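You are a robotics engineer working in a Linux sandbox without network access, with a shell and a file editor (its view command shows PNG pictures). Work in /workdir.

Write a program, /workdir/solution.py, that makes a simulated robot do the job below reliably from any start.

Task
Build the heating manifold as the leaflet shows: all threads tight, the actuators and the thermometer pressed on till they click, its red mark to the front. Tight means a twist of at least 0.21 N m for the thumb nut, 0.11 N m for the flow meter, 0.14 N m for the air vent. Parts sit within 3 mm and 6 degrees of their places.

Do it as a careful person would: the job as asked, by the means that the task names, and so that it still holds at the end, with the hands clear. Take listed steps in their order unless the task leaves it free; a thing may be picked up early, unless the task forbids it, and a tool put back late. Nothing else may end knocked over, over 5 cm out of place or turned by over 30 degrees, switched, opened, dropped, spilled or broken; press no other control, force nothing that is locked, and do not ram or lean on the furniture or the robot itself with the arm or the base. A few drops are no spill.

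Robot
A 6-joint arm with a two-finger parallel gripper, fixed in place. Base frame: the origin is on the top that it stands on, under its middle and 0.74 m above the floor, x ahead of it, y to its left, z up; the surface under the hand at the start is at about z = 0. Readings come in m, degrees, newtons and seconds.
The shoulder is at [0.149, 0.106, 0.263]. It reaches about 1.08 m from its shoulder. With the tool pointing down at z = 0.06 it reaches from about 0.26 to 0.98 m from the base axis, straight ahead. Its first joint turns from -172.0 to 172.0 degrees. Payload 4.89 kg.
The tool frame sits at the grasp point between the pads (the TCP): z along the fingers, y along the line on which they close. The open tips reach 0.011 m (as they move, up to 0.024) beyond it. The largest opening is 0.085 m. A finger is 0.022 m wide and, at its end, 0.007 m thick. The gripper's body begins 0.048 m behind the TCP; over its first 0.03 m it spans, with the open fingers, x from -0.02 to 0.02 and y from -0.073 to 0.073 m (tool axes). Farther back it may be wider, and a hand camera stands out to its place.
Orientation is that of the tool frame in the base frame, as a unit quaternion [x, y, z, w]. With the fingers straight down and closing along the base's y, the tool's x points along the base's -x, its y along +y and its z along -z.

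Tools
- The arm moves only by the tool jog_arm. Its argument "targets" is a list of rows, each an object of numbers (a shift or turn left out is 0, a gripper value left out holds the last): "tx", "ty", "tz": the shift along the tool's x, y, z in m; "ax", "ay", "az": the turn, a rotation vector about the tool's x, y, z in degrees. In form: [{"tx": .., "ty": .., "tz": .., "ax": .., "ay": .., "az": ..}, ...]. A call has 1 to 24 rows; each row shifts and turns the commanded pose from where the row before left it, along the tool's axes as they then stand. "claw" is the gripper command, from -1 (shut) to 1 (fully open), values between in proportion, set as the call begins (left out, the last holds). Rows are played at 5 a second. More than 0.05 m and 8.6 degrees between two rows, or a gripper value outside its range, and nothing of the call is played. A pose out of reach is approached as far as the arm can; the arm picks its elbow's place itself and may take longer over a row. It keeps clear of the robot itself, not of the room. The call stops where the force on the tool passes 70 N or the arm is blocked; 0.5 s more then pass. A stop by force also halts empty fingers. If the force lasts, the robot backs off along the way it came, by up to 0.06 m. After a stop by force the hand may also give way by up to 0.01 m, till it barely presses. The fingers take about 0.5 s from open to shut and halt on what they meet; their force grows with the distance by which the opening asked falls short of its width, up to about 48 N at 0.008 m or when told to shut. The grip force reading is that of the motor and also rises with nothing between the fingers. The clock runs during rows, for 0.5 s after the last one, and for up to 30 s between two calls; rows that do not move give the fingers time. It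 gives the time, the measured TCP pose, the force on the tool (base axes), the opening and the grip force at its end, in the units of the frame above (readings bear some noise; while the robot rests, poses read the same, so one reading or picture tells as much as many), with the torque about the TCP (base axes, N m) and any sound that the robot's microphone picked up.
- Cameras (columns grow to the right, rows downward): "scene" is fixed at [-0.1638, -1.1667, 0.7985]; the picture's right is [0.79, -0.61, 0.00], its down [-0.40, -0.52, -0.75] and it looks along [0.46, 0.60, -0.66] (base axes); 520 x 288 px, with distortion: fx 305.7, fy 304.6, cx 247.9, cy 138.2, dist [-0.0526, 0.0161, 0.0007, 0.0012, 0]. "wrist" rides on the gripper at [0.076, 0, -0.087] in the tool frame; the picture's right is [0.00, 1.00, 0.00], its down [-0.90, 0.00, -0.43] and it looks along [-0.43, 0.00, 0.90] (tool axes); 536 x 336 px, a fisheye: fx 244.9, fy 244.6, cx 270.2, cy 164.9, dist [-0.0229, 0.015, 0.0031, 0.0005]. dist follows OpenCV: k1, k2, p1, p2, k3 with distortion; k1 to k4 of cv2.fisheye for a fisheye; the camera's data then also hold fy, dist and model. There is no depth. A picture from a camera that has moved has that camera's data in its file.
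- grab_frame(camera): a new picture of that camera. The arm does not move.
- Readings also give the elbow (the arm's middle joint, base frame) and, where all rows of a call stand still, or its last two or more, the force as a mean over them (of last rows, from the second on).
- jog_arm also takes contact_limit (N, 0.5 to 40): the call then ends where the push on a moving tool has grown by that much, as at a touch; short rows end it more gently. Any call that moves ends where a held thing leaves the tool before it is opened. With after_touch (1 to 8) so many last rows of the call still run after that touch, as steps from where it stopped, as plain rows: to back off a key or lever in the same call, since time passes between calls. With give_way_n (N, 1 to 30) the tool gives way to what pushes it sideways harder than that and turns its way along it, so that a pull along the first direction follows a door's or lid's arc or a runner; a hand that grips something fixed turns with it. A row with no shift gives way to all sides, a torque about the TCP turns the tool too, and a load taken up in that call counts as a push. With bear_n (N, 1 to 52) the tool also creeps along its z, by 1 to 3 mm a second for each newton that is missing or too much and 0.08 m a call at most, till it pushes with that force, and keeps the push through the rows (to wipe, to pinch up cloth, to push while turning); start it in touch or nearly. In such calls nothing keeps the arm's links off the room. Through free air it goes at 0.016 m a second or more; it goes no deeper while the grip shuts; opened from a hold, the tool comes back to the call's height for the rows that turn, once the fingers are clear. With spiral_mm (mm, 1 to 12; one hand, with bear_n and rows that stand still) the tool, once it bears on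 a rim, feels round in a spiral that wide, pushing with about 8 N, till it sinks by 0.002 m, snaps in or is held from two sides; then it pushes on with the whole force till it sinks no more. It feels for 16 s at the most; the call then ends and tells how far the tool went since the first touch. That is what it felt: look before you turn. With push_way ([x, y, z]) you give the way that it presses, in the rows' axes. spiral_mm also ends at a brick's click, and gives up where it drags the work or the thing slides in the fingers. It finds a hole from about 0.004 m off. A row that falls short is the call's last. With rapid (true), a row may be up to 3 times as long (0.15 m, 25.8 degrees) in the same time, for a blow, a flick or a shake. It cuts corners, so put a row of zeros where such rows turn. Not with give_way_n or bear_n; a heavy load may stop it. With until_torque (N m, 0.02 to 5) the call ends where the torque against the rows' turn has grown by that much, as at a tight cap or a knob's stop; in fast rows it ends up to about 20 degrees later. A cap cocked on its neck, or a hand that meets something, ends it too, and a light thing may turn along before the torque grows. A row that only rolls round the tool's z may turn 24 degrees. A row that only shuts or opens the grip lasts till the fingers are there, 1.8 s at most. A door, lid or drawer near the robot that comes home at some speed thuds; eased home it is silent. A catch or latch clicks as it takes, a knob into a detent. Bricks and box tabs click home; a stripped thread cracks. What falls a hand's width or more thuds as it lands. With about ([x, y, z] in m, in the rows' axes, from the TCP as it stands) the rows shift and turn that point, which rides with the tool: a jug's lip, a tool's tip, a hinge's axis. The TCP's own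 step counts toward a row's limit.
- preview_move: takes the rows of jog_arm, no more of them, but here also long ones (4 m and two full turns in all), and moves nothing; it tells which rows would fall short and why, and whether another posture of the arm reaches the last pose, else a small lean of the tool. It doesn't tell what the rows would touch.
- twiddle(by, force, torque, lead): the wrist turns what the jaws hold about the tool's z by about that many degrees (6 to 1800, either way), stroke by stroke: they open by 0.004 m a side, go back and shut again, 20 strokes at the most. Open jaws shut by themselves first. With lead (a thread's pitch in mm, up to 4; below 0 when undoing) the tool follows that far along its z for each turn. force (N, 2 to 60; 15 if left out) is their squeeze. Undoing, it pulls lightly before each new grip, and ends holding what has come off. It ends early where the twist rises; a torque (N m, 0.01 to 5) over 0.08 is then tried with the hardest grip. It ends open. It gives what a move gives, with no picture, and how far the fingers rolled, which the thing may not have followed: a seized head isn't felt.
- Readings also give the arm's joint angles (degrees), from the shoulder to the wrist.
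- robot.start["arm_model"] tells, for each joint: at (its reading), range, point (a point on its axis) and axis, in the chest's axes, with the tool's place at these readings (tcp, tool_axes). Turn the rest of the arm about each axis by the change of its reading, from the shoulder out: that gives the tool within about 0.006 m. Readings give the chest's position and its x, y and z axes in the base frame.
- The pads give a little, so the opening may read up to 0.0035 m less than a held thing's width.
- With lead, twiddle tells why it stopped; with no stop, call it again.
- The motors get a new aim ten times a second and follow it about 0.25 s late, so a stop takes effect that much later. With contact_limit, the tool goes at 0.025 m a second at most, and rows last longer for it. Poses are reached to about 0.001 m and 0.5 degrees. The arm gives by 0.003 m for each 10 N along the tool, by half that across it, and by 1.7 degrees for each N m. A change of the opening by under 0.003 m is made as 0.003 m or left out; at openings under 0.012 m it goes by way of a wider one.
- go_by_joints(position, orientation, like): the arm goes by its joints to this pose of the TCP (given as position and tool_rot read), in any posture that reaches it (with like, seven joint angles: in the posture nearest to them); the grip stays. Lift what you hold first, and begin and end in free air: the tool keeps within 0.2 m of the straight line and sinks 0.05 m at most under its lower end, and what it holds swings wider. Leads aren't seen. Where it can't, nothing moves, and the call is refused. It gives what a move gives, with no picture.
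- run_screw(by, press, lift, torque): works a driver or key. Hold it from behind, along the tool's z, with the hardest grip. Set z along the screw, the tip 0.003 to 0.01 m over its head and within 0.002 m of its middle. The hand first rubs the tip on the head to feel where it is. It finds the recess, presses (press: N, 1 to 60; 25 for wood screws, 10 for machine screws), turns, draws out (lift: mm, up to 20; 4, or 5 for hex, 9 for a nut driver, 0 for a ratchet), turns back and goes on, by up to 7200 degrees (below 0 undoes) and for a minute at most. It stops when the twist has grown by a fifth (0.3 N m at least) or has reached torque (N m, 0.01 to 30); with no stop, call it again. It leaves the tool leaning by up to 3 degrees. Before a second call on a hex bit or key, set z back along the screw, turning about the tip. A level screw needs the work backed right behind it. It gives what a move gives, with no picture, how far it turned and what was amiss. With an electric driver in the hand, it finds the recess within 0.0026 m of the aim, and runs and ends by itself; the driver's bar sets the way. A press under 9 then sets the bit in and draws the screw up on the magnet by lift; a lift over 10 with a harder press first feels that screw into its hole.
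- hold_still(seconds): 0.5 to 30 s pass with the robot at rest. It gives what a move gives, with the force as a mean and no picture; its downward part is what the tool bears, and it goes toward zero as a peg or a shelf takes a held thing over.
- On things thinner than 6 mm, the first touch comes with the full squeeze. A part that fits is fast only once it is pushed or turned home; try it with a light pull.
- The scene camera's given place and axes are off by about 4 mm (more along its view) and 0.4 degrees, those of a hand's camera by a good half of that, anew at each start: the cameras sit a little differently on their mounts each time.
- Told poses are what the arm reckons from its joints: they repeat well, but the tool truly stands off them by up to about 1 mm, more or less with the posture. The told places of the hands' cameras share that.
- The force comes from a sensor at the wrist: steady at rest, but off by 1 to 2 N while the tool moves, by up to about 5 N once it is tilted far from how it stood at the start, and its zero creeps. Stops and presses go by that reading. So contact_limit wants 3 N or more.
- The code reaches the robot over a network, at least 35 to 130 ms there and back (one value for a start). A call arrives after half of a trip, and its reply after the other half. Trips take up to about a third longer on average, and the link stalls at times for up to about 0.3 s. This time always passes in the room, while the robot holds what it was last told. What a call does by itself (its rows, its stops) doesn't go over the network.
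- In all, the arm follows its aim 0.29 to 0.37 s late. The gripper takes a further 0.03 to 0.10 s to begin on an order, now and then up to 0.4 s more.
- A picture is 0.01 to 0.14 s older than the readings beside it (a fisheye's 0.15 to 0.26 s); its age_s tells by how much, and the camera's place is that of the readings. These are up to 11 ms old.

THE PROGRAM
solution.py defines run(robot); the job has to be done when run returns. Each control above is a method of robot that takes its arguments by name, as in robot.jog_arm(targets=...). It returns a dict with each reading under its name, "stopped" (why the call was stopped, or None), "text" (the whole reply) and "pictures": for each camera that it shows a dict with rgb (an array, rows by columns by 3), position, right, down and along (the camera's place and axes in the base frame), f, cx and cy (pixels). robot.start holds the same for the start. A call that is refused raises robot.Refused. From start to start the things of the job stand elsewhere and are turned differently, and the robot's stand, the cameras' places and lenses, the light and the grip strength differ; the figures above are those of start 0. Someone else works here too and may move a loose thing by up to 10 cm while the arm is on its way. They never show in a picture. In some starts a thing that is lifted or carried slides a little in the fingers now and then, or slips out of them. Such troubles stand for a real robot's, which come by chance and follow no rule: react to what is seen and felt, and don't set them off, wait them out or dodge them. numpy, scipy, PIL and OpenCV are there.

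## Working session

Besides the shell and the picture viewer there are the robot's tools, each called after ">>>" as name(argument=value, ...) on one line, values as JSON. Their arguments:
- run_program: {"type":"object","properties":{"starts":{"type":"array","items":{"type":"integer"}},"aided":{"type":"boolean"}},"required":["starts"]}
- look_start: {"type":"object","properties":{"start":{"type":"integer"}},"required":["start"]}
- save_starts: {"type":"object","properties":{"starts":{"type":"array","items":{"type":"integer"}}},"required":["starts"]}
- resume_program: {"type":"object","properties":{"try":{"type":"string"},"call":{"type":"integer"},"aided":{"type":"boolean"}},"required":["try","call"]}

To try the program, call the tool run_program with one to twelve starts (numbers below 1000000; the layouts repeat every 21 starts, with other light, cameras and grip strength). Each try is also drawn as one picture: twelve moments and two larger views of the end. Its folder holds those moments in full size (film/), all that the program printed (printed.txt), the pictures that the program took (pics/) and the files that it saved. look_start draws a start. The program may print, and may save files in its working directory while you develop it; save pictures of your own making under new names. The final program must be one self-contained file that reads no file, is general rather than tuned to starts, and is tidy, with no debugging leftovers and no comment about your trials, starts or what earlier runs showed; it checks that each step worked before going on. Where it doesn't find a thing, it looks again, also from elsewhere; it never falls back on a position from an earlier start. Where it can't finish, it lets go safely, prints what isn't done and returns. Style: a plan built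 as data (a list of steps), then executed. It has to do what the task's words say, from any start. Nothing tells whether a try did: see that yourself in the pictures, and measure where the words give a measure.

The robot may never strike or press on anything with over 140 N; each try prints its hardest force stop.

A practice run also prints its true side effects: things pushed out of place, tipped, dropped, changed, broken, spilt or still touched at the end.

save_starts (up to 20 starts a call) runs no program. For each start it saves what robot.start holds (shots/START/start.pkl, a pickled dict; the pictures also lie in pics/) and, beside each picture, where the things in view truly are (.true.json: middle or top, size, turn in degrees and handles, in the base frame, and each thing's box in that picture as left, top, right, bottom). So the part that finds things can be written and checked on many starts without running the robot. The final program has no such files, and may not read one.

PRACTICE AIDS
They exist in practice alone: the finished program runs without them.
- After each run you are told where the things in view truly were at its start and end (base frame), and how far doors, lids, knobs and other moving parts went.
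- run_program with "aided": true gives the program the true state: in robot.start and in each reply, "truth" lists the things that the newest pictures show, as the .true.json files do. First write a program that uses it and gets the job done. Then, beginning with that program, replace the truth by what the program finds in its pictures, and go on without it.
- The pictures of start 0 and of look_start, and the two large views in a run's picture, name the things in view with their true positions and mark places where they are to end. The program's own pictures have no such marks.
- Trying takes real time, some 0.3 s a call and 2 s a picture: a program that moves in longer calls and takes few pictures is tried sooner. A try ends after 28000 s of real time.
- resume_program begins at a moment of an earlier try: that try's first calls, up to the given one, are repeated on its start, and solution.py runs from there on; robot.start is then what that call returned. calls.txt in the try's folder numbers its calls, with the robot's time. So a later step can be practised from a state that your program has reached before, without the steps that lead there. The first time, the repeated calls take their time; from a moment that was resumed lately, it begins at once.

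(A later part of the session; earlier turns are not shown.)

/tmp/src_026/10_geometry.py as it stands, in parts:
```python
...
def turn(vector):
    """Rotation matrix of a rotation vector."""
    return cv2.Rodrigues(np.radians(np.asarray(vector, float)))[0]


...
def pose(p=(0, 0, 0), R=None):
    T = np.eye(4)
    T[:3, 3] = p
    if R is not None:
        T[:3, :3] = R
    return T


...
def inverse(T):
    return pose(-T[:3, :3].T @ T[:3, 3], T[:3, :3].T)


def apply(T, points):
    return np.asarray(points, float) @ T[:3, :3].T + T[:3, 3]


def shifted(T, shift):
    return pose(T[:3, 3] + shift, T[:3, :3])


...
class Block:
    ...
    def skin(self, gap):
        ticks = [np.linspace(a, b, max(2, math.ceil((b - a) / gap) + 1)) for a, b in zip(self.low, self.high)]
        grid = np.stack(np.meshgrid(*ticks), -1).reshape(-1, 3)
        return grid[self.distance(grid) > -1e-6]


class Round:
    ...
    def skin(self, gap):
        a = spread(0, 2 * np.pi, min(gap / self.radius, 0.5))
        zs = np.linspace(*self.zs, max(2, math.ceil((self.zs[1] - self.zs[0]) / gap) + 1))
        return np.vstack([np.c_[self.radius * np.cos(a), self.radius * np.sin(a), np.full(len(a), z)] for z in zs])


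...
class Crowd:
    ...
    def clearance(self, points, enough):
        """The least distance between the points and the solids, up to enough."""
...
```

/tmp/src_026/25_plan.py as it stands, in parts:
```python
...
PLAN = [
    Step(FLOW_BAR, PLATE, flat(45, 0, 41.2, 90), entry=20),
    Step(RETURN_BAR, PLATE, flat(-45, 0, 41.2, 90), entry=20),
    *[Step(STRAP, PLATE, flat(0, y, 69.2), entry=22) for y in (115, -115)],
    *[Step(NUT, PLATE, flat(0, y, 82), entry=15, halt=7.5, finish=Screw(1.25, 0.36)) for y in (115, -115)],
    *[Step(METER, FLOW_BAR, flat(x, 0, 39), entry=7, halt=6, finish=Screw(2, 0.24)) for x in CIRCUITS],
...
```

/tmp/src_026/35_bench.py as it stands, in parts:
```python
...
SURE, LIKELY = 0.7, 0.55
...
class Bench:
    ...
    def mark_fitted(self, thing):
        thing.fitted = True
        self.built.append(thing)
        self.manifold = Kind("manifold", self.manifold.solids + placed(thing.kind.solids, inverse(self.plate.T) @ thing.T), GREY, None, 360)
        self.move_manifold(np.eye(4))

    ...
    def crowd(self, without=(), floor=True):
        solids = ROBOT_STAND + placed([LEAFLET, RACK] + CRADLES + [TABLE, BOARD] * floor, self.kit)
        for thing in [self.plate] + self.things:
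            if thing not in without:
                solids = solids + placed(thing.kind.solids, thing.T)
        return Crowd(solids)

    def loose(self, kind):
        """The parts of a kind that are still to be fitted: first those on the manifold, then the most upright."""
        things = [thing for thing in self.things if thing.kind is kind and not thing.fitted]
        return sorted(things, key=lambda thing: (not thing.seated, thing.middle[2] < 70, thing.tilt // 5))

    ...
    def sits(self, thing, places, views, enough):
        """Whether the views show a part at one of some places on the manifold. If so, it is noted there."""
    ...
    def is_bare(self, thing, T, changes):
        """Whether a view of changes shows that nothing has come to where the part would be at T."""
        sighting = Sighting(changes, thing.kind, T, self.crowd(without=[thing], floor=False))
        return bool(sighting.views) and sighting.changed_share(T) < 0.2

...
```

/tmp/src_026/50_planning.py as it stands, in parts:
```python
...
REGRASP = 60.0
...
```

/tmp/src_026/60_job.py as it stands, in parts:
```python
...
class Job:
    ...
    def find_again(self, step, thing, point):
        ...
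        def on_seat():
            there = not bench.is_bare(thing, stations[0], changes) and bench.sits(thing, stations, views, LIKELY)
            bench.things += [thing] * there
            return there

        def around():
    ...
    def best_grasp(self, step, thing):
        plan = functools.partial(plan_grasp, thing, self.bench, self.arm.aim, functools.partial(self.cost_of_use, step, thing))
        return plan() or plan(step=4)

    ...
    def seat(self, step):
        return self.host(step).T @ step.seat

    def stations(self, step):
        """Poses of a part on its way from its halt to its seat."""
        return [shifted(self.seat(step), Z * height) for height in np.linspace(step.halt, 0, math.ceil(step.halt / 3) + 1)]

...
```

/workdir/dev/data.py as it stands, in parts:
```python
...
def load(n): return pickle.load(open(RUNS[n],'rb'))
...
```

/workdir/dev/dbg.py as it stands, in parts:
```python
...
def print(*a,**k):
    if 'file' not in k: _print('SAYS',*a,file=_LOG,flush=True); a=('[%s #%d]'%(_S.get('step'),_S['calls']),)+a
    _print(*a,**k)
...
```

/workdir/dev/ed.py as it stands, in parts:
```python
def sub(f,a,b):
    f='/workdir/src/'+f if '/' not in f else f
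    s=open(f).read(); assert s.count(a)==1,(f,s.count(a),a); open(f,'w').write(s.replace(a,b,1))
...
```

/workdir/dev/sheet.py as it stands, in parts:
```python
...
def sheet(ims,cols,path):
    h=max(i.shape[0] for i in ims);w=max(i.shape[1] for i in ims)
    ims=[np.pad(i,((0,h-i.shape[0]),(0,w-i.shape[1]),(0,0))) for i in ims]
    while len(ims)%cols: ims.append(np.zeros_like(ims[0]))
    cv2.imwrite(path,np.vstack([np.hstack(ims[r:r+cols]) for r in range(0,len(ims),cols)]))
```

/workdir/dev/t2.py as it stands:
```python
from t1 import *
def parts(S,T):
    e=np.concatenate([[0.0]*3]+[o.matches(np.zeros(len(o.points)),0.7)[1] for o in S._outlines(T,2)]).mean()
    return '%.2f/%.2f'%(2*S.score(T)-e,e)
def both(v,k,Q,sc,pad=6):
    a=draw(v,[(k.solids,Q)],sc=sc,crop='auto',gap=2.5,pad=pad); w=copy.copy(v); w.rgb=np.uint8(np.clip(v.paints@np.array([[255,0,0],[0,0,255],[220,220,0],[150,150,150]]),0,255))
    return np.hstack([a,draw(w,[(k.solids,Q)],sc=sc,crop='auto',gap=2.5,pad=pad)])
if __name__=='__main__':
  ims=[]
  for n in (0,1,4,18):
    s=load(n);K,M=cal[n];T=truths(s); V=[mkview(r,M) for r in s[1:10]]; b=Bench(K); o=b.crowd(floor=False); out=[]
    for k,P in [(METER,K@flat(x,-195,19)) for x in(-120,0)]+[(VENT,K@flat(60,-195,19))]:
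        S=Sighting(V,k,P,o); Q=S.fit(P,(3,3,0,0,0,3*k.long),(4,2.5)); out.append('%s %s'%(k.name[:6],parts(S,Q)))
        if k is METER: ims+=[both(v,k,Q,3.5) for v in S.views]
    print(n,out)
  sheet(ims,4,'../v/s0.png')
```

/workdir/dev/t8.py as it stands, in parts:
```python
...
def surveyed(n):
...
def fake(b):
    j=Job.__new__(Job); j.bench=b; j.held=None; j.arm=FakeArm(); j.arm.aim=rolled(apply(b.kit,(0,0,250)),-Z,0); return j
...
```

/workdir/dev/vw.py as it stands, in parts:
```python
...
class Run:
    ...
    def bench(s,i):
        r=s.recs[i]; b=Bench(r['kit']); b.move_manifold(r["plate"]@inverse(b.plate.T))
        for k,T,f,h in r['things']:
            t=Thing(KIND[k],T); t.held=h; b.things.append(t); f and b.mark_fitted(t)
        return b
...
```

```bash
cd /workdir; cat dev/dbg.py dev/drop.py dev/mk.sh dev/st.sh dev/lg.sh dev/vw.py dev/ed.py dev/t8.py
```

```text
import re,pickle,time,sys,traceback
PATIENCE=3000
_LOG=open('log.txt','w'); _VIEWS=[]; _S={'calls':0,'job':None,'truth':[]}
_SKIP=('clock','position','tool_rot','force','moment','opening','grip_force','joint angles','elbow','joints allow','chest','mean force')
def log(*a): print(*a,file=_LOG,flush=True)
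def _r(v,n=1): return np.round(np.asarray(v,float),n).tolist()
def _kit(p): return apply(inverse(_S['job'].bench.kit),p) if _S['job'] and _S['job'].bench else p
def _who(): return '>'.join(f.name for f in traceback.extract_stack() if f.filename.endswith('solution.py') and f.name in _NAMES)
_NAMES={k for c in (Job,Arm) for k in vars(c)}-{'do','attempt','_note','jog','__init__'}
_note0=Arm._note
def _n(self,reply):
    _note0(self,reply); _S['calls']+=1
    if _S['calls']>4000: raise SystemError('too many calls')
    t=' ; '.join(l for l in reply['text'].split('\n') if not l.startswith(_SKIP+('stops so far',))).replace("the force on the tool changed by as much as was asked; the commanded pose now lies on the row's line, as far along as the tool got",'touch')
    log(' #%d t%.0f'%(_S['calls']-1,reply['clock']),_who(),_r(_kit(self.T[:3,3])),'r%.0f l%.0f'%(roll_of(self.T),angle_between(self.T[:3,2],-Z)),'F',_r(self.force,0),'w%.1f/%.0f'%(self.opening,self.squeeze),t)
    return reply
Arm._note=_n
_cf=Arm.can_follow
def _c(self,poses):
    _S['calls']+=1; some = [poses[k] for k in np.unique(np.linspace(0, len(poses) - 1, 24).round().astype(int))]
    t=self.robot.preview_move(targets=rows_through(self.aim, some))["text"]
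    if "fall short" in t: log('  PREVIEW',_r(poses[-1][:3,3],0),_r(poses[-1][:3,2],2),re.sub(r'(\d+, )+','..',t)[:130])
    return "fall short" not in t
Arm.can_follow=_c
def _l(self):
    r=self.robot.grab_frame(camera='wrist'); _S['calls']+=1; _S['truth']=r.get('truth',[]); j=_S['job']; p=dict(r['pictures']['wrist']); p['rgb']=None
    _VIEWS.append(dict(who=_who(),call=_S['calls']-1,pic=p,tool=self.T,opening=self.opening,mount=self.mount,gains=self.gains,truth=_S['truth'],step=_S.get('step'),
        kit=j.bench and j.bench.kit,plate=j.bench and j.bench.plate.T,things=j.bench and [(t.kind.name,t.T,t.fitted,t is j.held) for t in j.bench.things],in_hand=j.in_hand if j.held else None))
    log(' #%d look %d'%(_S['calls']-1,len(_VIEWS)-1),_who())
    _S['view']=View(r['pictures']['wrist'],self.mount,self.gains,self.T,self.opening); return _S['view']
Arm.look=_l
def _true(kind,T):
    mid=apply(T,(10,0,16.9) if kind in BARS else kind.middle); c=[t for t in _S['truth'] if t['name']==kind.name]
    if not c: return 'no truth'
    t=min(c,key=lambda t:np.linalg.norm(np.array(t['centre'])*1000-mid))
    return 'true-est %s tilt %.0f/%s'%(_r(np.array(t['centre'])*1000-mid),angle_between(T[:3,2],Z),t['tilt'])
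def _after(cls,name,f):
    old=getattr(cls,name)
    def new(self,*a,**k):
        out=old(self,*a,**k); f(self,out,*a,**k); return out
    setattr(cls,name,new)
_after(Job,'__init__',lambda s,o,*a:_S.update(job=s))
_after(Bench,'refresh',lambda s,o,th,v:log('  refresh',th.kind.name,'%.2f'%getattr(th,'score',0),_r(_kit(th.middle),0),_true(th.kind,th.T)))
_after(Bench,'search',lambda s,o,v,w,*a,**k:log('  search',len(v),'missing',[k.name for k in s.missing(w)],' | '.join('%s %.2f %s t%.0f'%(t.kind.name[:6],getattr(t,'score',0),_r(_kit(t.middle),0),t.tilt) for t in s.things if t.kind in w and not t.fitted)))
_after(Job,'find_kit',lambda s,o:log('  kit',_r(s.bench.kit[:3,3]),'%.2f'%heading(s.bench.kit[:3,0]),'mount',_r(s.arm.mount[:3,3]),_r(turn_of(s.arm.mount[:3,:3]),2)))
_after(Job,'take',lambda s,o,th,g:log('  took lean',g.grip.lean,'cost',g.grip.cost,'in hand',_r(s.in_hand[:3,3])))
_after(Job,'check_hold',lambda s,o,v:log('  hold',_r(s.in_hand[:3,3]),'lean %.1f'%angle_between(s.in_hand[:3,2],-Z),_true(s.held.kind,v.tool@s.in_hand)))
_after(Bench,'track_manifold',lambda s,o,v,h,held:log('  host',o,_r(_kit(h.T[:3,3]),2),'%.2f'%wrap(heading(h.T[:3,0])-heading(s.kit[:3,0])),_true(h.kind,h.T)))
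def _mark(s,th):
    return ''
    if th.kind is not THERMOMETER: return ''
    M=toward_mark(_S['view'],th.T); m='mark %s'%(M if M is None else '%.1f'%wrap(180+heading(M[:3,0])-heading(s.bench.plate.T[:3,0]))); print(m); return m
_after(Job,'confirm',lambda s,o,st,th:log('  confirm %.2f'%th.score,_true(th.kind,th.T),_mark(s,th)))
_after(Bench,'newcomer',lambda s,o,k,c:log('  newcomer',[_r(_kit(p),0) for p in o]))
_after(Bench,'is_bare',lambda s,o,*a:o and log('  bare'))
_after(Bench,'sits',lambda s,o,th,*a:o or log('  sits no %.2f'%th.score))
_do=Job.do
def _d(self,step):
    _S['step']=[k for k,s in enumerate(PLAN) if s is step][0]; log('STEP',_S['step'],step.kind.name,'cpu %.0f'%time.process_time()); return _do(self,step)
Job.do=_d
_print=print
def print(*a,**k):
    if 'file' not in k: _print('SAYS',*a,file=_LOG,flush=True); a=('[%s #%d]'%(_S.get('step'),_S['calls']),)+a
    _print(*a,**k)
_run=run
def run(robot):
    try: _run(robot)
    finally:
        pickle.dump(_VIEWS,open('views.pkl','wb')); print('cpu %.0f'%time.process_time())
# practice only: lets parts go while they are carried
DROP=dict(p=1,steps=(2,3,4,5,6,7,8,9,10,11,12,13,14,15,16,14,15,17,18,19),last=19,over=0.7,most=9,fails=2,seed=0)
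_D={'rng':None,'done':set(),'count':0}
_follow=Arm.follow
def _f(self,poses,opening=None,rest=1):
    j=_S['job']; names=[f.name for f in traceback.extract_stack()]
    if j and j.held and names[-3:-1]==['insert','travel'] and len(poses)>8 and _S['step'] in _D['steps'] and _S['step'] not in _D['done']:
        _D['done'].add(_S['step'])
        over=_D['rng'].random()<DROP['over']
        ks=[k for k in range(1,len(poses)-2) if not over or (np.abs(_kit(poses[k][:3,3])[:2])<(75,135)).all() and np.linalg.norm((poses[k]-poses[-1])[:2,3])>15]
        if ks and _D['rng'].random()<DROP['p']:
            k=int(_D['rng'].choice(ks)); self.jog(poses[:k])
            try: self.jog(poses[k:k+2],j.width+14)
            except Setback: pass
            log('DROPPED',j.held.kind.name,k,len(poses),_r(_kit(self.T[:3,3]),0)); _D['n']=_S['step']
            self.claw(j.width-j.held.kind.squeeze); raise Setback('dropped')
    return _follow(self,poses,opening,rest)
Arm.follow=_f
ATTEMPTS=7
def _run(robot):
    _D['rng']=np.random.default_rng(int(robot.start['pictures']['wrist']['rgb'].sum())+DROP['seed'])
    _D['steps']=_D['rng'].permutation(DROP['steps'])[:DROP['most']].tolist()
    job=Job(robot); job.survey(PARTS,job.find_kit()); failed=set(); out=[]
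    job.arm.deadline=3000
    try:
      for k,step in enumerate(PLAN[:min(DROP['last'],max(_D['steps']))+1]):
        if {4:2,5:3,9:6,10:7,11:8,17:14,18:15,19:16}.get(k) in failed or failed&{0,1} or len(failed)>=DROP['fails']: continue
        try: job.do(step); ok=True
        except (Setback,robot.Refused) as e:
            ok=False; failed.add(k); log('FAILED',k,e); job.stand_clear(step)
        if _D.get('n')==k or not ok: out.append('%d%s%s'%(k,'d'*(_D.get('n')==k),'+' if ok else '-FAIL'))
    except OutOfTime: out.append('time')
    job.stand_clear(None); _print(' '.join(out))
_p2=print
def print(*a,**k):
    if 'file' in k: return _print(*a,**k)
    _print('SAYS',*a,file=_LOG,flush=True)
#!/bin/sh
cd /workdir; for f in src/*.py "$@"; do cat $f; printf '\n\n'; done > solution.py
#!/bin/sh
# st.sh run step [width] [lines]: events of one step
awk -v s=$2 '/^STEP/{on=($2==s)} on' /workdir/runs/$1/log.txt | awk '/^ #/{n=$1; if ($2=="look") l=$3; if ($0 ~ /claw|passed its limit|twiddle|press/ && $0 !~ /recover>claw|let_go>claw/) print; next} {print (/refresh|search|sits/ ? " v" l : "") $0}' | sed 's/>follow//; s/\.0\([],]\)/\1/g; s/-0\([],]\)/0\1/g; s/, /,/g; s/the commanded pose is now the measured one//; s/  */ /g; s/^SAYS [a-z ]*:/!!/; s/refresh [a-z ]*/r /; s/fetch>//' | cut -c1-${3:-130} | head -${4:-45}
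#!/bin/sh
# lg.sh run_start from to : compact log
awk -v a=$2 -v b=$3 '{ if ($1 ~ /^#/) n=substr($1,2)+0; if (n>=a && n<=b) print }' /workdir/runs/$1/log.txt | grep -v "survey>look_at" | sed 's/>follow//; s/\.0\([],]\)/\1/g; s/-0\([],]\)/0\1/g; s/, /,/g; s/the commanded pose is now the measured one//' | cut -c1-${4:-200}
from t2 import *
KIND={k.name:k for k in WANT}
class Run:
    def __init__(s,name):
        s.dir=glob.glob(f'/workdir/runs/{name}')[0]; s.recs=pickle.load(open(s.dir+'/views.pkl','rb')); s.files=sorted(glob.glob(s.dir+'/pics/*_wrist.png'),key=lambda f:int(f.split('/')[-1].split('_')[0]))[1:]; assert len(s.files)==len(s.recs),(len(s.files),len(s.recs))
    def view(s,i):
        r=s.recs[i]; p=dict(r['pic']); p['rgb']=cv2.imread(s.files[i])[...,::-1].copy()
        m=next((q['mount'] for q in s.recs[i:] if q['kit'] is not None),r['mount'])
        if not hasattr(s,'gains'):
            s.gains=np.ones(3); i0=next(i for i,q in enumerate(s.recs) if q['kit'] is not None); s.gains=white_balance([s.view(j) for j in range(i0-4,i0)],s.recs[i0]['kit'])
        return View(p,m,s.gains,r['tool'],r['opening'])
    def bench(s,i):
        r=s.recs[i]; b=Bench(r['kit']); b.move_manifold(r["plate"]@inverse(b.plate.T))
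        for k,T,f,h in r['things']:
            t=Thing(KIND[k],T); t.held=h; b.things.append(t); f and b.mark_fitted(t)
        return b
    def target(s,i,b):
        r=s.recs[i]; aim=apply(r['tool'],(0,0,70)); return min([t for t in b.things if t.kind is PLAN[r['step']].kind],key=lambda t:np.linalg.norm(t.middle-aim))
def sub(f,a,b):
    f='/workdir/src/'+f if '/' not in f else f
    s=open(f).read(); assert s.count(a)==1,(f,s.count(a),a); open(f,'w').write(s.replace(a,b,1))
def cut(f,a,b,new):
    """replace from the start of a up to the start of b"""
    f='/workdir/src/'+f if '/' not in f else f
    s=open(f).read(); assert s.count(a)==1,(f,s.count(a),a); i=s.index(a); j=len(s) if b is None else s.index(b,i); open(f,'w').write(s[:i]+new+s[j:])
from t1 import *
def surveyed(n):
    f=f'/tmp/bench{n}.pkl'; KIND={k.name:k for k in WANT}
    if not os.path.exists(f):
        s=load(n);K,M=cal[n]; b=Bench(K); b.search([mkview(r,M) for r in s[1:10]],WANT)
        for r in s[10:]:
            c=np.array(near(r,truths(s))['centre'])*1000; th=min([x for x in b.things if x.kind.name==r['name']],key=lambda x:np.linalg.norm(x.middle-c)); b.refresh(th,[mkview(r,M)])
        print('  ',len(b.things)," | ".join(x for x in report(b,truths(s)) if not(x[-2:] in("d0","d1","d2") or " t0" in x[-3:])))
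        pickle.dump((K,[(t.kind.name,t.T) for t in b.things]),open(f,'wb'))
    K,L=pickle.load(open(f,'rb')); b=Bench(K); b.things=[Thing(KIND[k],T) for k,T in L]; return b
class FakeArm: pass
def fake(b):
    j=Job.__new__(Job); j.bench=b; j.held=None; j.arm=FakeArm(); j.arm.aim=rolled(apply(b.kit,(0,0,250)),-Z,0); return j
def route(j,goal,opening,load=None):
    r=next((r for m in (15,5) for r in routes(j.arm.aim,goal,Body(opening,load),j.bench.crowd(without=[j.held]),apply(j.bench.kit,(-40,0,0)),m,70,40)),None); j.arm.aim=goal; return '' if r else ' NOROUTE'
def play(j,st,th):
    b=j.bench; out=''
    for _ in range(4):
        use=functools.partial(j.cost_of_use,st,th); g=j.best_grasp(st,th)
        if g is None: return out+' NONE t%.0f %s'%(th.tilt,np.round(apply(inverse(b.kit),th.middle)))
        if g.grip.cost>20 or g.use>30: out+=' t%.0f l%d c%d/%.0f'%(th.tilt,g.grip.lean,g.grip.cost,g.use)
        out+=route(j,g.tool@pose(-Z*45),g.opening); j.arm.aim=g.lifted; j.held=th; H=inverse(g.grip.tool); load=apply(H,st.kind.skin[::3])
        T=j.placing(st,th,H,g.grip.width,roll_of(j.arm.aim))[1]
        if T is not None:
            out+=route(j,shifted(T,Z*(st.entry+18-st.halt)),g.grip.width,load); j.held=None; j.arm.aim=shifted(T,Z*(st.entry+28)); return out
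        T=next(plan_resting(th,H,g.grip.width,b,j.arm.aim,use),None)
        if T is None: j.held=None; return out+' NOREST'
        out+=route(j,shifted(T,Z*20),g.grip.width,load); j.held=None; th.T=T@H; j.arm.aim=shifted(T,Z*30); out+=' rest t%.0f %s'%(th.tilt,np.round(apply(inverse(b.kit),th.middle))[:2])
        if th.tilt<75 and 0 in th.kind.rests and th.kind not in BARS: th.T=b.resting(th.kind,pose(th.T[:3,3],swing(th.T[:3,2],Z)@th.T[:3,:3]))
    return out+' LOOP'
if __name__=='__main__':
  for n in map(int,sys.argv[1:]):
    b=surveyed(n); j=fake(b); out=[]; t0=time.time()
    for st in PLAN:
        if not b.loose(st.kind): out.append('MISSING'); continue
        th=b.loose(st.kind)[0]; o=play(j,st,th)
        if o: out.append(st.kind.name[:6]+o)
        th.T=j.seat(st); b.mark_fitted(th)
    print(n,'%.0f s'%(time.time()-t0),' | '.join(out))
```

```bash
cd /workdir/dev; cat > e.py <<'EOF'
from ed import *
sub('60_job.py','''            there = not bench.is_bare(thing, stations[0], changes) and bench.sits(thing, stations, views, LIKELY)
            bench.things += [thing] * there
            return there
''','''            if not bench.is_bare(thing, stations[0], changes) and bench.sits(thing, stations, views, LIKELY):
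                bench.things.append(thing)
            return thing in bench.things
''')
EOF
python e.py; grep -n '\] \* ' ../src/*.py | grep -v 'np\.' | head -20; grep -n ') \* any\|\* bool' ../src/*.py; ls ../runs | grep 026; ./st.sh 026_start43 2 150 40; ./st.sh 026_start40 7 150 50
```

```text
../src/30_vision.py:133:        self.normals = along[:, ::-1] * (1, -1)
../src/30_vision.py:136:        grid = self.pixels[:, None] + across[:, None] * self.normals[:, None]
../src/30_vision.py:198:        x = solve(outlines, misses_of, [5, 5, 0.1, 0, 0, 1] + [1, 1, 1, 0.1, 0.1, 0.1] + [0.08] * 3 * len(views), widths, told)
../src/30_vision.py:280:        shifts = (steps[:, None, None] * axes[0] + steps[:, None] * axes[1]).reshape(-1, 3)
../src/35_bench.py:96:        solids = ROBOT_STAND + placed([LEAFLET, RACK] + CRADLES + [TABLE, BOARD] * floor, self.kit)
../src/35_bench.py:158:        feet = out[heights < heights.min() + 2] @ unit(T[:3, 2] * (1, 1, 0))
../src/35_bench.py:161:        rolled_over = kind.long * abs(T[2, 1] * T[2, 2])
../src/35_bench.py:242:            _, most, _, pixel = cv2.minMaxLoc(cv2.GaussianBlur(view.paints[..., kind.paint] * view.usable, (0, 0), 8))
../src/35_bench.py:245:            points += [view.eye + depth * rays[0]] * bool(most > 0.25 and depth < 600)
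../src/40_arm.py:116:        self.opening, self.squeeze = reply["opening"] * 1000, reply["grip_force"]
../src/40_arm.py:148:        stopped = self.jog(poses + [poses[-1]] * rest, opening)
../src/40_arm.py:199:        return self.jog([self.aim] * 5, bear_n=force, push_way=(-self.aim[2, :3]).tolist(), **options)
../src/40_arm.py:206:        self.jog([self.aim] * 2, opening)
../src/60_job.py:177:        self.held, self.in_hand = thing, pose((inverse(arm.T) @ grasp.tool)[:3, 3] * (1, 0, 1)) @ inverse(grasp.grip.tool)
../src/60_job.py:200:        self.arm.withdraw(shifted(here, lift * unit(Z - here[2, 1] * here[:3, 1])))
../src/60_job.py:366:            arm.follow([arm.aim] * 3)
../src/35_bench.py:245:            points += [view.eye + depth * rays[0]] * bool(most > 0.25 and depth < 600)
../src/35_bench.py:279:            levels += (70, 95) * any(view.of_changes for view in views)
026_start40
026_start42
026_start43
026_start44
026_start45
026_start47
026_start48
026_start51
STEP 2 clamp strap cpu 21
 v20 r 0.93 [-83,405,18] true-est [-0.2,-0.3,0.8] tilt 0/0
 #88 t138 take>claw [-77.1,406,40.4] r-33 l30 F [1,1,1] w23.9/33 
 took lean 30 cost 30 in hand [-9,0,27.6]
DROPPED clamp strap 12 17 [-2,140,146]
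 #93 t144 insert>travel>claw [-1.1,141.3,145.7] r-52 l30 F [0,1,0] w14.4/0 
!! dropped
 newcomer [[13,200,12]]
 v23 search 3 missing [] clamp 0.73 [122,457,14] t8 | clamp 0.82 [-23,195,18] t0
 v24 r 0.85 [-22,195,18] true-est [0.2,-0.2,0.8] tilt 0/0
 #114 t174 take>claw [-8.3,193.9,39.8] r-57 l12 F [0,0,1] w23.9/32 
 took lean 12 cost 18.0 in hand [8,0,30.1]
 hold [7.9,0.2,29.8] lean 12.1 true-est [0,-0.2,0] tilt 0/0
 host True [-0.1,0.05,0] 0.11 no truth
 bare
!! it isn't on its seat
 newcomer [[-62,113,74]]
 bare
 v30 search 3 missing [] clamp 0.73 [122,457,14] t8 | clamp 0.67 [-23,140,22] t0
 v31 r 0.85 [123,457,14] true-est [0.8,-1,-0.7] tilt 4/5
 v32 r 0.82 [123,457,13] true-est [0.2,-0.8,-0.2] tilt 7/5
 v33 r 0.81 [124,457,13] true-est [0,-0.5,-0.4] tilt 7/5
 #150 t238 take>claw [120.7,457.7,38] r-134 l7 F [-1,0,1] w23.9/34 
 took lean 0 cost 18.0 in hand [-0.3,0,31]
 hold [0.6,0.2,30.2] lean 0.2 true-est [1.5,-0.1,-1.8] tilt 0/4
 host True [-0.18,-0.29,0] 0.13 no truth
 #160 t257 insert>feel_round>press [-1.8,114.7,113] r-72 l0 F [-1,0,7] w23.9/33 the tool went since the first touch: [-0.0021,-0.0002,-0.0013] ; stopp
!! it doesn't go in
 hold [-0.3,0.4,31.1] lean 0.4 true-est [-0.5,-0.1,0.3] tilt 0/1
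 host True [-0.67,-0.11,0] 0.17 no truth
 #169 t272 insert>feel_round>press [0.7,114.9,113] r-71 l1 F [0,0,7] w23.9/33 the tool went since the first touch: [0.002,0.0006,-0.0001] ; stopped in
!! it doesn't go in
 v36 r 0.84 [251,451,6] true-est [0.1,-0.4,0.7] tilt 0/0
 #187 t297 take>claw [250,450.3,25.2] r-77 l0 F [-1,0,1] w23.9/33 
 took lean 0 cost 0 in hand [-0.5,0,25.1]
 hold [-0.4,0.5,25.1] lean 0.2 true-est [-0.3,-0.8,0.8] tilt 0/0
 host True [0.04,-0.08,0] 0.07 no truth
 #194 t312 insert>feel_round>press [1.4,115.2,107] r-71 l1 F [0,1,7] w23.6/33 the tool went since the first touch: [0.0016,0.0006,-0.0002] ; stopped i
!! it doesn't go in
 hold [-0.4,0.4,25] lean 0.5 true-est [0.1,-0.3,-0.1] tilt 0/0
STEP 7 flow meter cpu 103
 v116 r 0.80 [1,-195,50] true-est [-0.6,-0.3,0.5] tilt 0/0
 #475 t876 take>claw [1.1,-194.5,66.7] r56 l0 F [0,0,0] w21.2/48 
 took lean 0 cost 0 in hand [-0.4,0,47.7]
DROPPED flow meter 14 22 [34,-67,168]
 #480 t883 insert>travel>claw [33.9,-67.3,168.2] r-28 l0 F [0,0,0] w12.4/0 
!! dropped
 newcomer [[11,-51,16]]
 v117 search 1 missing [] flow m 0.71 [0,-36,46] t0 | flow m 0.71 [-16,23,46] t0
 v118 r 0.63 [1,-36,42] true-est [-12.7,41.1,-15] tilt 48/92
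 v118 r 0.64 [1,-36,41] true-est [-12.4,41,-14.3] tilt 49/92
 v118 r 0.63 [3,-42,43] true-est [-14.6,47.4,-16.2] tilt 43/92
 v118 r 0.63 [2,-36,43] true-est [-13.1,41.1,-15.6] tilt 48/92
 v118 r 0.63 [3,-42,43] true-est [-14.6,47.5,-16.3] tilt 42/92
 v118 r 0.62 [4,-36,47] true-est [-15.3,41.2,-19.8] tilt 28/92
 v118 r 0.64 [4,-36,47] true-est [-15.4,41.4,-20.2] tilt 28/92
 v118 r 0.64 [4,-36,47] true-est [-15.7,41,-19.7] tilt 30/92
 v119 r 0.61 [-16,18,46] true-est [4.5,-13.3,-19.4] tilt 110/92
 v120 r 0.64 [-16,18,47] true-est [4.3,-13.4,-19.6] tilt 111/92
!! there is none that the hand can get at
 v121 r 0.66 [-1,-41,47] true-est [-10.5,46.3,-20] tilt 29/92
 v122 r 0.70 [-2,-44,48] true-est [-9.5,48.8,-21.3] tilt 25/92
 v123 r 0.66 [-7,-52,44] true-est [-4.4,57.2,-16.5] tilt 46/92
 v124 r 0.63 [-16,18,45] true-est [4.3,-13.1,-17.6] tilt 108/92
 v125 r 0.67 [-16,18,45] true-est [4.6,-13.2,-18.1] tilt 108/92
!! there is none that the hand can get at
 v130 search 5 missing ['clamp strap','flow meter'] thermo 0.82 [121,-194,28] t0 | air ve 0.82 [61,-195,48] t0 | lock r 0.81 [-37,-243,23] t0 | lock r
 v136 search 11 missing ['clamp strap','flow meter'] thermo 0.82 [121,-194,28] t0 | air ve 0.82 [61,-195,48] t0 | lock r 0.81 [-37,-243,23] t0 | lock 
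 v141 search 5 missing ['flow meter'] flow m 0.59 [1,-139,72] t0
 v147 search 11 missing ['flow meter'] 
!! it is nowhere to be seen
 v152 search 5 missing ['flow meter'] flow m 0.61 [-5,-145,72] t22
 v158 search 11 missing ['flow meter'] 
!! it is nowhere to be seen
 v163 search 5 missing ['clamp strap','flow meter'] valve 0.82 [-72,-413,37] t0 | lock r 0.81 [-37,-243,23] t0 | thermo 0.81 [121,-195,28] t0 | valve 
 v169 search 11 missing ['clamp strap','flow meter'] valve 0.82 [-72,-413,37] t0 | lock r 0.81 [-37,-243,23] t0 | thermo 0.81 [121,-195,28] t0 | valve
 v174 search 5 missing ['flow meter'] 
 v180 search 11 missing ['flow meter'] 
!! it is nowhere to be seen
 v185 search 5 missing ['flow meter'] flow m 0.61 [-6,-144,72] t20
 v191 search 11 missing ['flow meter'] 
!! it is nowhere to be seen
FAILED 7 the flow meter could not be fitted
SAYS cpu 276
```

```bash
cd /workdir/dev; cat > e.py <<'EOF'
from vw import *
R=Run('026_start43'); ims=[]
for i in (19,25,26,27,28,29):
    print(i,R.recs[i]['who']); ims.append(cv2.imread(R.files[i]))
sheet(ims,3,'../v/s0.png')
R=Run('026_start40'); ims=[]
for i in (117,118,119,120,122,123):
    print(i,R.recs[i]['who']); ims.append(cv2.imread(R.files[i]))
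sheet(ims,3,'../v/s1.png')
EOF
export OMP_NUM_THREADS=1; python e.py; grep -n "def sheet" -A8 *.py | head -20
```

```text
19 confirm>changes
25 insert
26 confirm
27 confirm>changes
28 recover>find_again>changes
29 recover>find_again>look_around>look_at
117 recover>find_again>changes
118 fetch>approach
119 fetch>approach>look_at
120 fetch>approach>look_at
122 fetch>approach>look_at
123 fetch>approach
sheet.py:2:def sheet(ims,cols,path):
sheet.py-3-    h=max(i.shape[0] for i in ims);w=max(i.shape[1] for i in ims)
sheet.py-4-    ims=[np.pad(i,((0,h-i.shape[0]),(0,w-i.shape[1]),(0,0))) for i in ims]
sheet.py-5-    while len(ims)%cols: ims.append(np.zeros_like(ims[0]))
sheet.py-6-    cv2.imwrite(path,np.vstack([np.hstack(ims[r:r+cols]) for r in range(0,len(ims),cols)]))
```

View /workdir/v/s0.png

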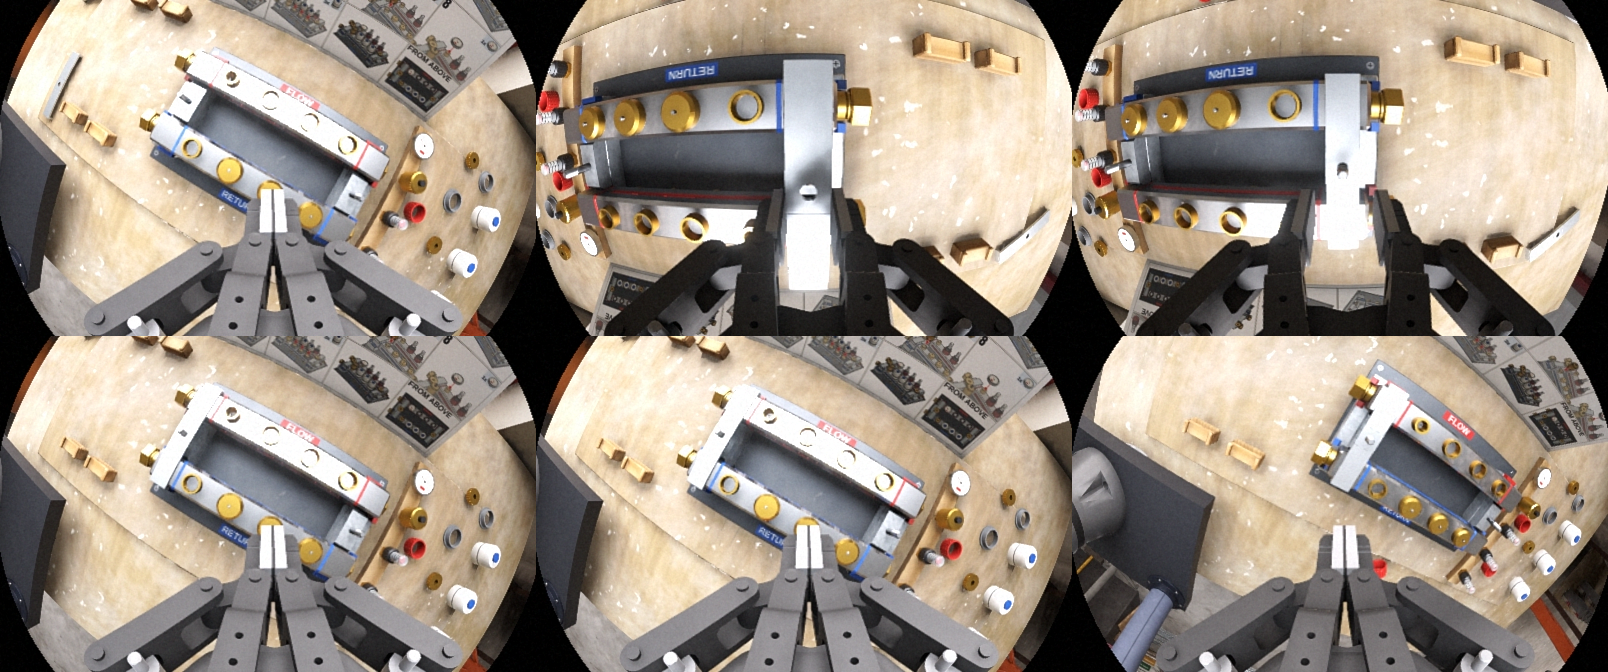

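View /workdir/v/s1.png

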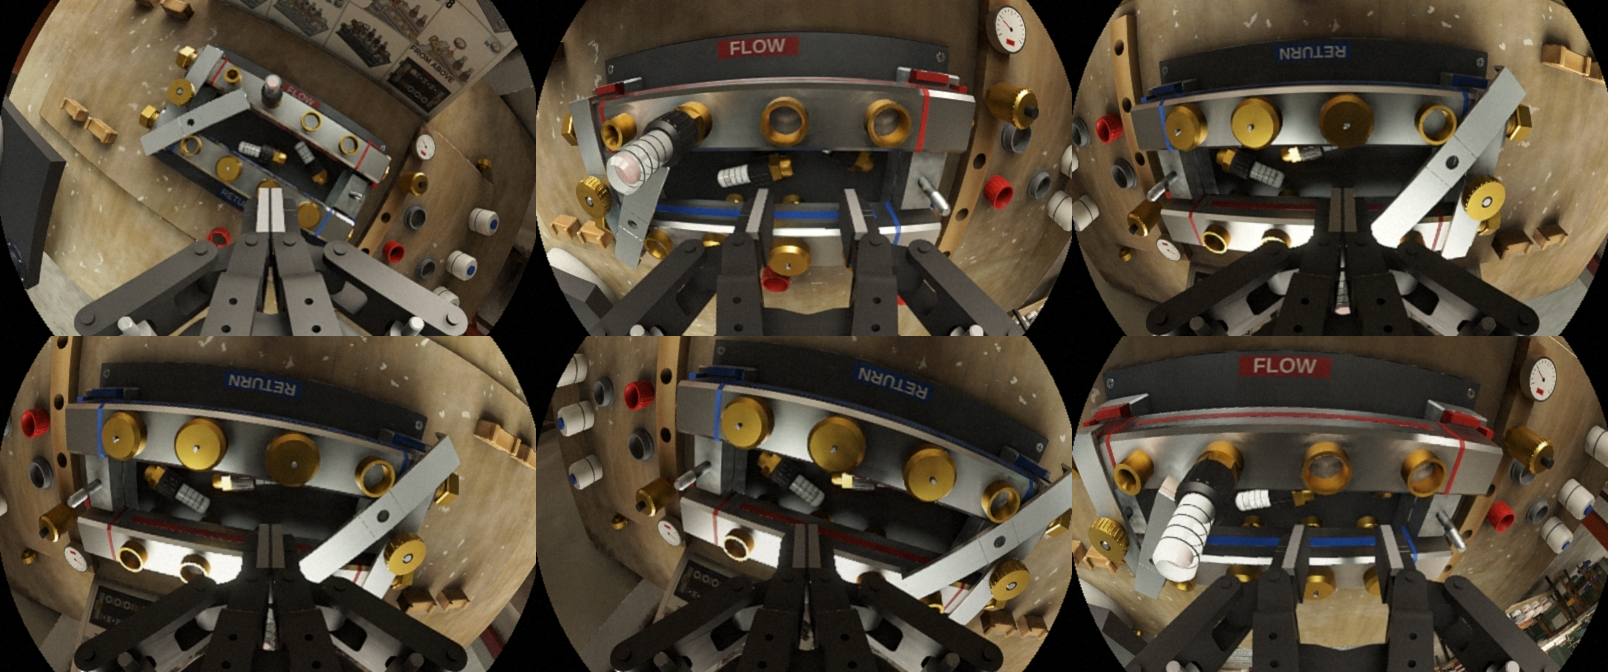

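```bash
cd /workdir/dev; for a in "45 5" "47 15" "47 13" "47 14"; do set -- $a; ./st.sh 026_start$1 $2 170 22; done; for s in 42 44; do grep -n "DROPPED\|FAILED" ../runs/026_start$s/log.txt | tr '\n' ';'; echo; done
```

```text
STEP 5 thumb nut cpu 40
!! there is none that the hand can get at
!! there is none that the hand can get at
 v51 search 5 missing ['thumb nut'] flow m 0.88 [-120,-195,49] t0 | valve 0.86 [-91,-400,37] t0 | lock r 0.84 [-37,-346,23] t0 | lock r 0.83 [-196,-385,11] t0 | flow m 0.
 v57 search 11 missing [] flow m 0.88 [-120,-195,49] t0 | valve 0.86 [-91,-400,37] t0 | lock r 0.84 [-37,-346,23] t0 | lock r 0.83 [-196,-385,11] t0 | flow m 0.82 [0,-195
!! there is none that the hand can get at
!! there is none that the hand can get at
 v62 search 5 missing ['thumb nut'] flow m 0.88 [-121,-195,49] t0 | valve 0.87 [-91,-400,37] t0 | flow m 0.84 [-61,-195,49] t0 | flow m 0.84 [-1,-195,49] t0 | lock r 0.82
 v68 search 11 missing [] flow m 0.88 [-121,-195,49] t0 | valve 0.87 [-91,-400,37] t0 | flow m 0.84 [-61,-195,49] t0 | flow m 0.84 [-1,-195,49] t0 | lock r 0.82 [-37,-345
!! there is none that the hand can get at
!! there is none that the hand can get at
 v73 search 5 missing ['thumb nut'] flow m 0.88 [-121,-195,49] t0 | valve 0.86 [-91,-399,37] t0 | flow m 0.85 [-61,-195,49] t0 | flow m 0.83 [-1,-195,49] t0 | lock r 0.83
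 v79 search 11 missing [] flow m 0.88 [-121,-195,49] t0 | valve 0.86 [-91,-399,37] t0 | flow m 0.85 [-61,-195,49] t0 | flow m 0.83 [-1,-195,49] t0 | lock r 0.83 [-37,-345
!! there is none that the hand can get at
FAILED 5 the thumb nut could not be fitted
STEP 15 adapter ring cpu 286
 v162 r 0.71 [56,-257,18] true-est [0.3,0.3,0] tilt 0/0
 #799 t1775 take>claw [56.2,-256.7,40.1] r59 l0 F [1,0,0] w35.5/29 
 took lean 0 cost 0 in hand [-0.5,0,28.1]
DROPPED adapter ring 11 15 [-46,-24,148]
 #804 t1782 insert>travel>claw [-46.5,-24,148.6] r24 l0 F [1,-1,-1] w30.5/0 
!! dropped
 newcomer [[40,-114,82]]
 v165 search 3 missing [] adapte 0.61 [18,-80,35] t109 | adapte 0.71 [-5,-64,35] t177
!! there is none that the hand can get at
!! there is none that the hand can get at
 v170 search 5 missing ['flow meter','adapter ring'] valve 0.81 [-91,-400,37] t0 | lock r 0.80 [-233,-97,11] t0 | valve 0.75 [-15,-412,37] t0 | valve 0.69 [89,-399,37] t0
 v176 search 11 missing ['flow meter','adapter ring'] valve 0.81 [-91,-400,37] t0 | lock r 0.80 [-233,-97,11] t0 | valve 0.75 [-15,-412,37] t0 | valve 0.66 [90,-400,37] t
 v181 search 5 missing ['adapter ring'] 
 v187 search 11 missing ['adapter ring'] 
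!! it is nowhere to be seen
 v192 search 5 missing ['adapter ring'] 
 v198 search 11 missing ['adapter ring'] 
!! it is nowhere to be seen
 v203 search 5 missing ['flow meter','adapter ring'] valve 0.81 [-91,-400,37] t0 | lock r 0.80 [-233,-98,11] t0 | valve 0.72 [-15,-412,37] t0 | valve 0.68 [88,-400,37] t0
 v209 search 11 missing ['flow meter','adapter ring'] valve 0.81 [-91,-400,37] t0 | lock r 0.80 [-233,-98,11] t0 | valve 0.72 [-15,-412,37] t0 | valve 0.65 [89,-400,37] t
 v214 search 5 missing ['adapter ring'] 
STEP 13 thermometer cpu 276
 v145 r 0.83 [119,-195,28] no truth
 #676 t1588 take>claw [119.9,-194.6,52.3] r153 l0 F [0,0,0] w40.1/48 
 took lean 0 cost 0 in hand [-0.1,0,37.3]
DROPPED thermometer 10 20 [75,-33,207]
 #681 t1594 insert>travel>claw [74.6,-32.8,206.7] r155 l0 F [1,-1,-1] w31.2/0 
!! dropped
 newcomer [[101,-87,12]]
 v148 search 3 missing [] thermo 0.76 [89,-80,29] t0
 v149 r 0.67 [91,-81,31] no truth
 v150 r 0.67 [89,-80,29] no truth
 #704 t1625 take>claw [91.6,-80.1,56.6] r-66 l6 F [0,0,0] w40.1/48 
 took lean 6 cost 12.0 in hand [-2,0,40.6]
 hold [-2.5,0.4,40.1] lean 6.6 no truth
 host True [44.72,0.76,41.2] 90.04 true-est [0.5,-0.6,-0.1] tilt 0/0
 #714 t1655 insert>feel_round>press [46.8,77.1,125.8] r-63 l7 F [1,0,7] w40.1/48 the tool went since the first touch: [-0.0011,0.0012,-0.0048]
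!! it doesn't go in
 hold [-4.6,0.1,39.6] lean 12.8 no truth
 host True [44.64,0.53,41.2] 90.06 true-est [0.6,-0.3,-0.1] tilt 0/0
 hold [-4.8,0.6,39.3] lean 13.0 no truth
 host True [44.5,0.68,41.2] 90.09 true-est [0.7,-0.5,-0.1] tilt 0/0
 #730 t1680 insert>feel_round>press [48.9,76.9,128.5] r-63 l13 F [1,0,7] w40.1/46 the tool went since the first touch: [-0.0006,0.0007,0] ; stopped in row 5: it sank and 
STEP 14 adapter ring cpu 282
 v156 r 0.74 [90,-327,18] true-est [0.4,0.4,0] tilt 0/0
 #757 t1717 take>claw [89.3,-327.1,40.1] r59 l0 F [1,0,0] w34.3/28 
 took lean 0 cost 0 in hand [0.2,0,28.1]
DROPPED adapter ring 14 21 [-27,-30,173]
 #762 t1724 insert>travel>claw [-26.7,-29.9,173.3] r30 l0 F [1,0,0] w29.5/0 
!! dropped
 newcomer [[15,-83,16]]
 v157 search 1 missing [] adapte 0.72 [-150,-273,18] t0 | adapte 0.72 [56,-257,18] t0 | adapte 0.61 [18,-80,35] t109
 v158 r 0.71 [-149,-273,18] true-est [0.4,0.4,0] tilt 0/0
 #777 t1745 take>claw [-149.1,-272.7,42.4] r58 l0 F [1,0,-1] w34.8/28 
 took lean 0 cost 0 in hand [-0.3,0,30.4]
 hold [-0.2,0.2,31] lean 1.2 true-est [-0.4,-0.2,0.8] tilt 2/0
 host True [-45.48,0.44,41.2] 90.07 true-est [-0.3,-0.2,-2.1] tilt 0/0
 confirm 0.68 true-est [-0.3,-0.2,0.8] tilt 0/0 
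226:DROPPED thumb nut 9 19 [-1.0, 53.0, 152.0];338:DROPPED flow meter 9 22 [-14.0, -142.0, 167.0];541:FAILED 8 the flow meter could not be fitted;558:DROPPED lock ring 11 14 [18.0, 17.0, 185.0];638:DROPPED air vent 6 22 [32.0, -128.0, 175.0];791:DROPPED adapter ring 17 24 [-28.0, -19.0, 174.0];
212:DROPPED thumb nut 3 17 [127.0, -287.0, 107.0];273:DROPPED flow meter 15 22 [36.0, -14.0, 167.0];324:DROPPED flow meter 16 24 [9.0, -63.0, 169.0];599:FAILED 8 the flow meter could not be fitted;739:DROPPED adapter ring 14 19 [-51.0, 31.0, 174.0];
```

```bash
cd /workdir/dev; cat > e.py <<'EOF'
from vw import *
import glob
for d in sorted(glob.glob('/workdir/runs/02[2-6]_start*')):
    if not os.path.exists(d+'/views.pkl'): continue
    recs=pickle.load(open(d+'/views.pkl','rb')); seen={}
    for i,r in enumerate(recs):
        if r['kit'] is None: continue
        for t in r['truth']:
            p=apply(inverse(r['plate']),np.array(t['centre'])*1000)
            if abs(p[0])<75 and abs(p[1])<105 and p[2]<62 and 'bar' not in t['name']:
                key=(t['name'],)+tuple((p/6).round()); seen.setdefault(key,[]).append((i,p.round(),t.get('tilt'),t.get('turn'),r['step']))
    for k,v in seen.items(): print(d[-11:],k[0],v[0][1],'tilt',v[0][2],'turn',v[0][3],'step',v[0][4],'views',[x[0] for x in v][:8],len(v))
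print(recs[-1]['truth'][0])
EOF
export OMP_NUM_THREADS=1; python e.py
```

```text
026_start40 flow meter [  1. -37.  47.] tilt 0 turn None step 6 views [111, 112, 113, 114, 115, 116] 6
026_start40 flow meter [-11.   4.  27.] tilt 92 turn None step 7 views [117, 118, 119, 120, 121, 122, 123, 124] 75
026_start40 flow meter [ 11. -58.  27.] tilt 92 turn None step 7 views [129, 130, 131, 140, 141, 142, 151, 152] 18
026_start42 lock ring [14. -5. 27.] tilt 180 turn None step 9 views [134, 135, 136, 137, 138, 139, 140, 141] 37
026_start42 adapter ring [ 17. -63.  35.] tilt 105 turn None step 14 views [170] 1
026_start44 flow meter [ -9. -83.  47.] tilt 0 turn None step 7 views [58, 59, 60, 63, 64, 65, 66, 67] 99
026_start44 flow meter [-11. -79.  47.] tilt 0 turn None step 7 views [61] 1
026_start44 flow meter [ -9. -82.  47.] tilt 0 turn None step 7 views [62, 155, 156, 157, 158, 159, 164, 165] 14
026_start44 adapter ring [ 12. -34.  22.] tilt 180 turn None step 14 views [171] 1
026_start45 thumb nut [-1. 45. 24.] tilt 0 turn None step 4 views [41, 42, 43, 44, 82, 83, 84, 85] 14
026_start45 thumb nut [-1. 45. 24.] tilt 0 turn None step 4 views [45, 46, 47, 48, 49, 50, 51, 52] 80
026_start45 flow meter [-7. 74. 27.] tilt 92 turn None step 8 views [101, 102, 103, 104, 105, 106, 107, 108] 34
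026_start47 flow meter [-6.  1. 46.] tilt 29 turn None step 6 views [56, 57, 58, 59, 60, 61, 62, 63] 10
026_start47 flow meter [ 16. -35.  48.] tilt 16 turn None step 8 views [66, 67, 68, 69, 70, 71, 72, 73] 88
026_start47 flow meter [  9. -71.  26.] tilt 92 turn None step 13 views [154, 155, 156] 3
026_start47 adapter ring [-11. -65.  22.] tilt 0 turn None step 14 views [157, 158, 159, 160, 161, 162, 163, 164] 75
026_start47 flow meter [ 24. -68.  27.] tilt 92 turn None step 14 views [157, 158, 159, 160, 161, 162, 163, 164] 75
026_start47 adapter ring [ -6. -65.  34.] tilt 180 turn None step 15 views [163, 164, 165, 166, 167, 168, 169, 170] 69
026_start48 flow meter [  6. -90.  47.] tilt 0 turn None step 7 views [56, 57, 58, 59, 60, 61, 62, 63] 159
026_start51 flow meter [ 16. -61.  47.] tilt 2 turn None step 6 views [54, 55, 56, 57, 58, 59, 60, 61] 189
{'name': 'flow bar', 'centre': [0.615, -0.102, 0.058], 'size': [0.301, 0.036, 0.07], 'yaw': -45.0, 'tilt': 0, 'foot_top_z': [0.023, 0.093]}
```

```bash
cd /workdir/dev; ./st.sh 026_start45 4 200 12; cat > t17.py <<'EOF'
from t8 import *
def stage(n,k):
    b=surveyed(n); j=fake(b)
    for st in PLAN[:k]:
        th=b.loose(st.kind)[0]; th.T=j.seat(st); b.mark_fitted(th)
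    return b,j
def trial(n,k,R,x,y):
    b,j=stage(n,k); st=PLAN[k]; th=b.loose(st.kind)[0]
    T=b.plate.T@pose(np.array([x,y,0])-R@st.kind.middle,R); th.T=shifted(T,Z*(16-apply(T,st.kind.skin)[:,2].min()))
    if b.crowd(without=[th],floor=False).clearance(apply(th.T,st.kind.skin[st.kind.skin[:,2]>-99])+Z*0.6,1)<-0.3: return '.'
    g=j.best_grasp(st,th)
    return 'N' if g is None else 'g' if g.use<REGRASP else 'r'
if __name__=='__main__':
  for k in map(int,sys.argv[1:]):
    kind=PLAN[k].kind
    for name,R in [('up',np.eye(3)),('down',turn(Y*180))]+[('lie%d'%a,turn(Z*a)@turn(Y*90)) for a in (90,60,30,0)]:
        print(k,kind.name,name,' '.join(''.join(trial(1,k,R,x,y) for x in (-18,-10,0,10,18)) for y in (-75,-30,20,70)),flush=True)
EOF
export OMP_NUM_THREADS=1; time (python t17.py 5 14 > /tmp/a.txt & python t17.py 19 7 >/tmp/b.txt; wait); cat /tmp/a.txt /tmp/b.txt
```

```text
STEP 4 thumb nut cpu 38
 v40 r 0.80 [-5,-261,20] true-est [-0.2,0.2,-0.1] tilt 0/0
 #196 t290 take>claw [-5.3,-261,43.5] r53 l0 F [0,1,2] w29.6/44 
 took lean 0 cost 0 in hand [0.3,0,31.5]
DROPPED thumb nut 17 22 [0,92,153]
 #201 t298 insert>travel>claw [0,92.1,152.8] r-51 l0 F [0,0,0] w20.4/0 
!! dropped
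 newcomer [[1,47,16]]
 v42 search 2 missing [] thumb 0.74 [54,-244,20] t0 | thumb 0.75 [-1,45,24] t0
 v43 r 0.82 [55,-244,20] true-est [0.1,0,-0.1] tilt 0/0
 #220 t326 take>claw [55,-243.6,43] r-17 l0 F [1,0,1] w28.4/36 
 took lean 0 cost 0 in hand [0,0,31]
Still running in the background as job /tmp/bash_jobs.1000/2387b264c55d (pid 10993).
```

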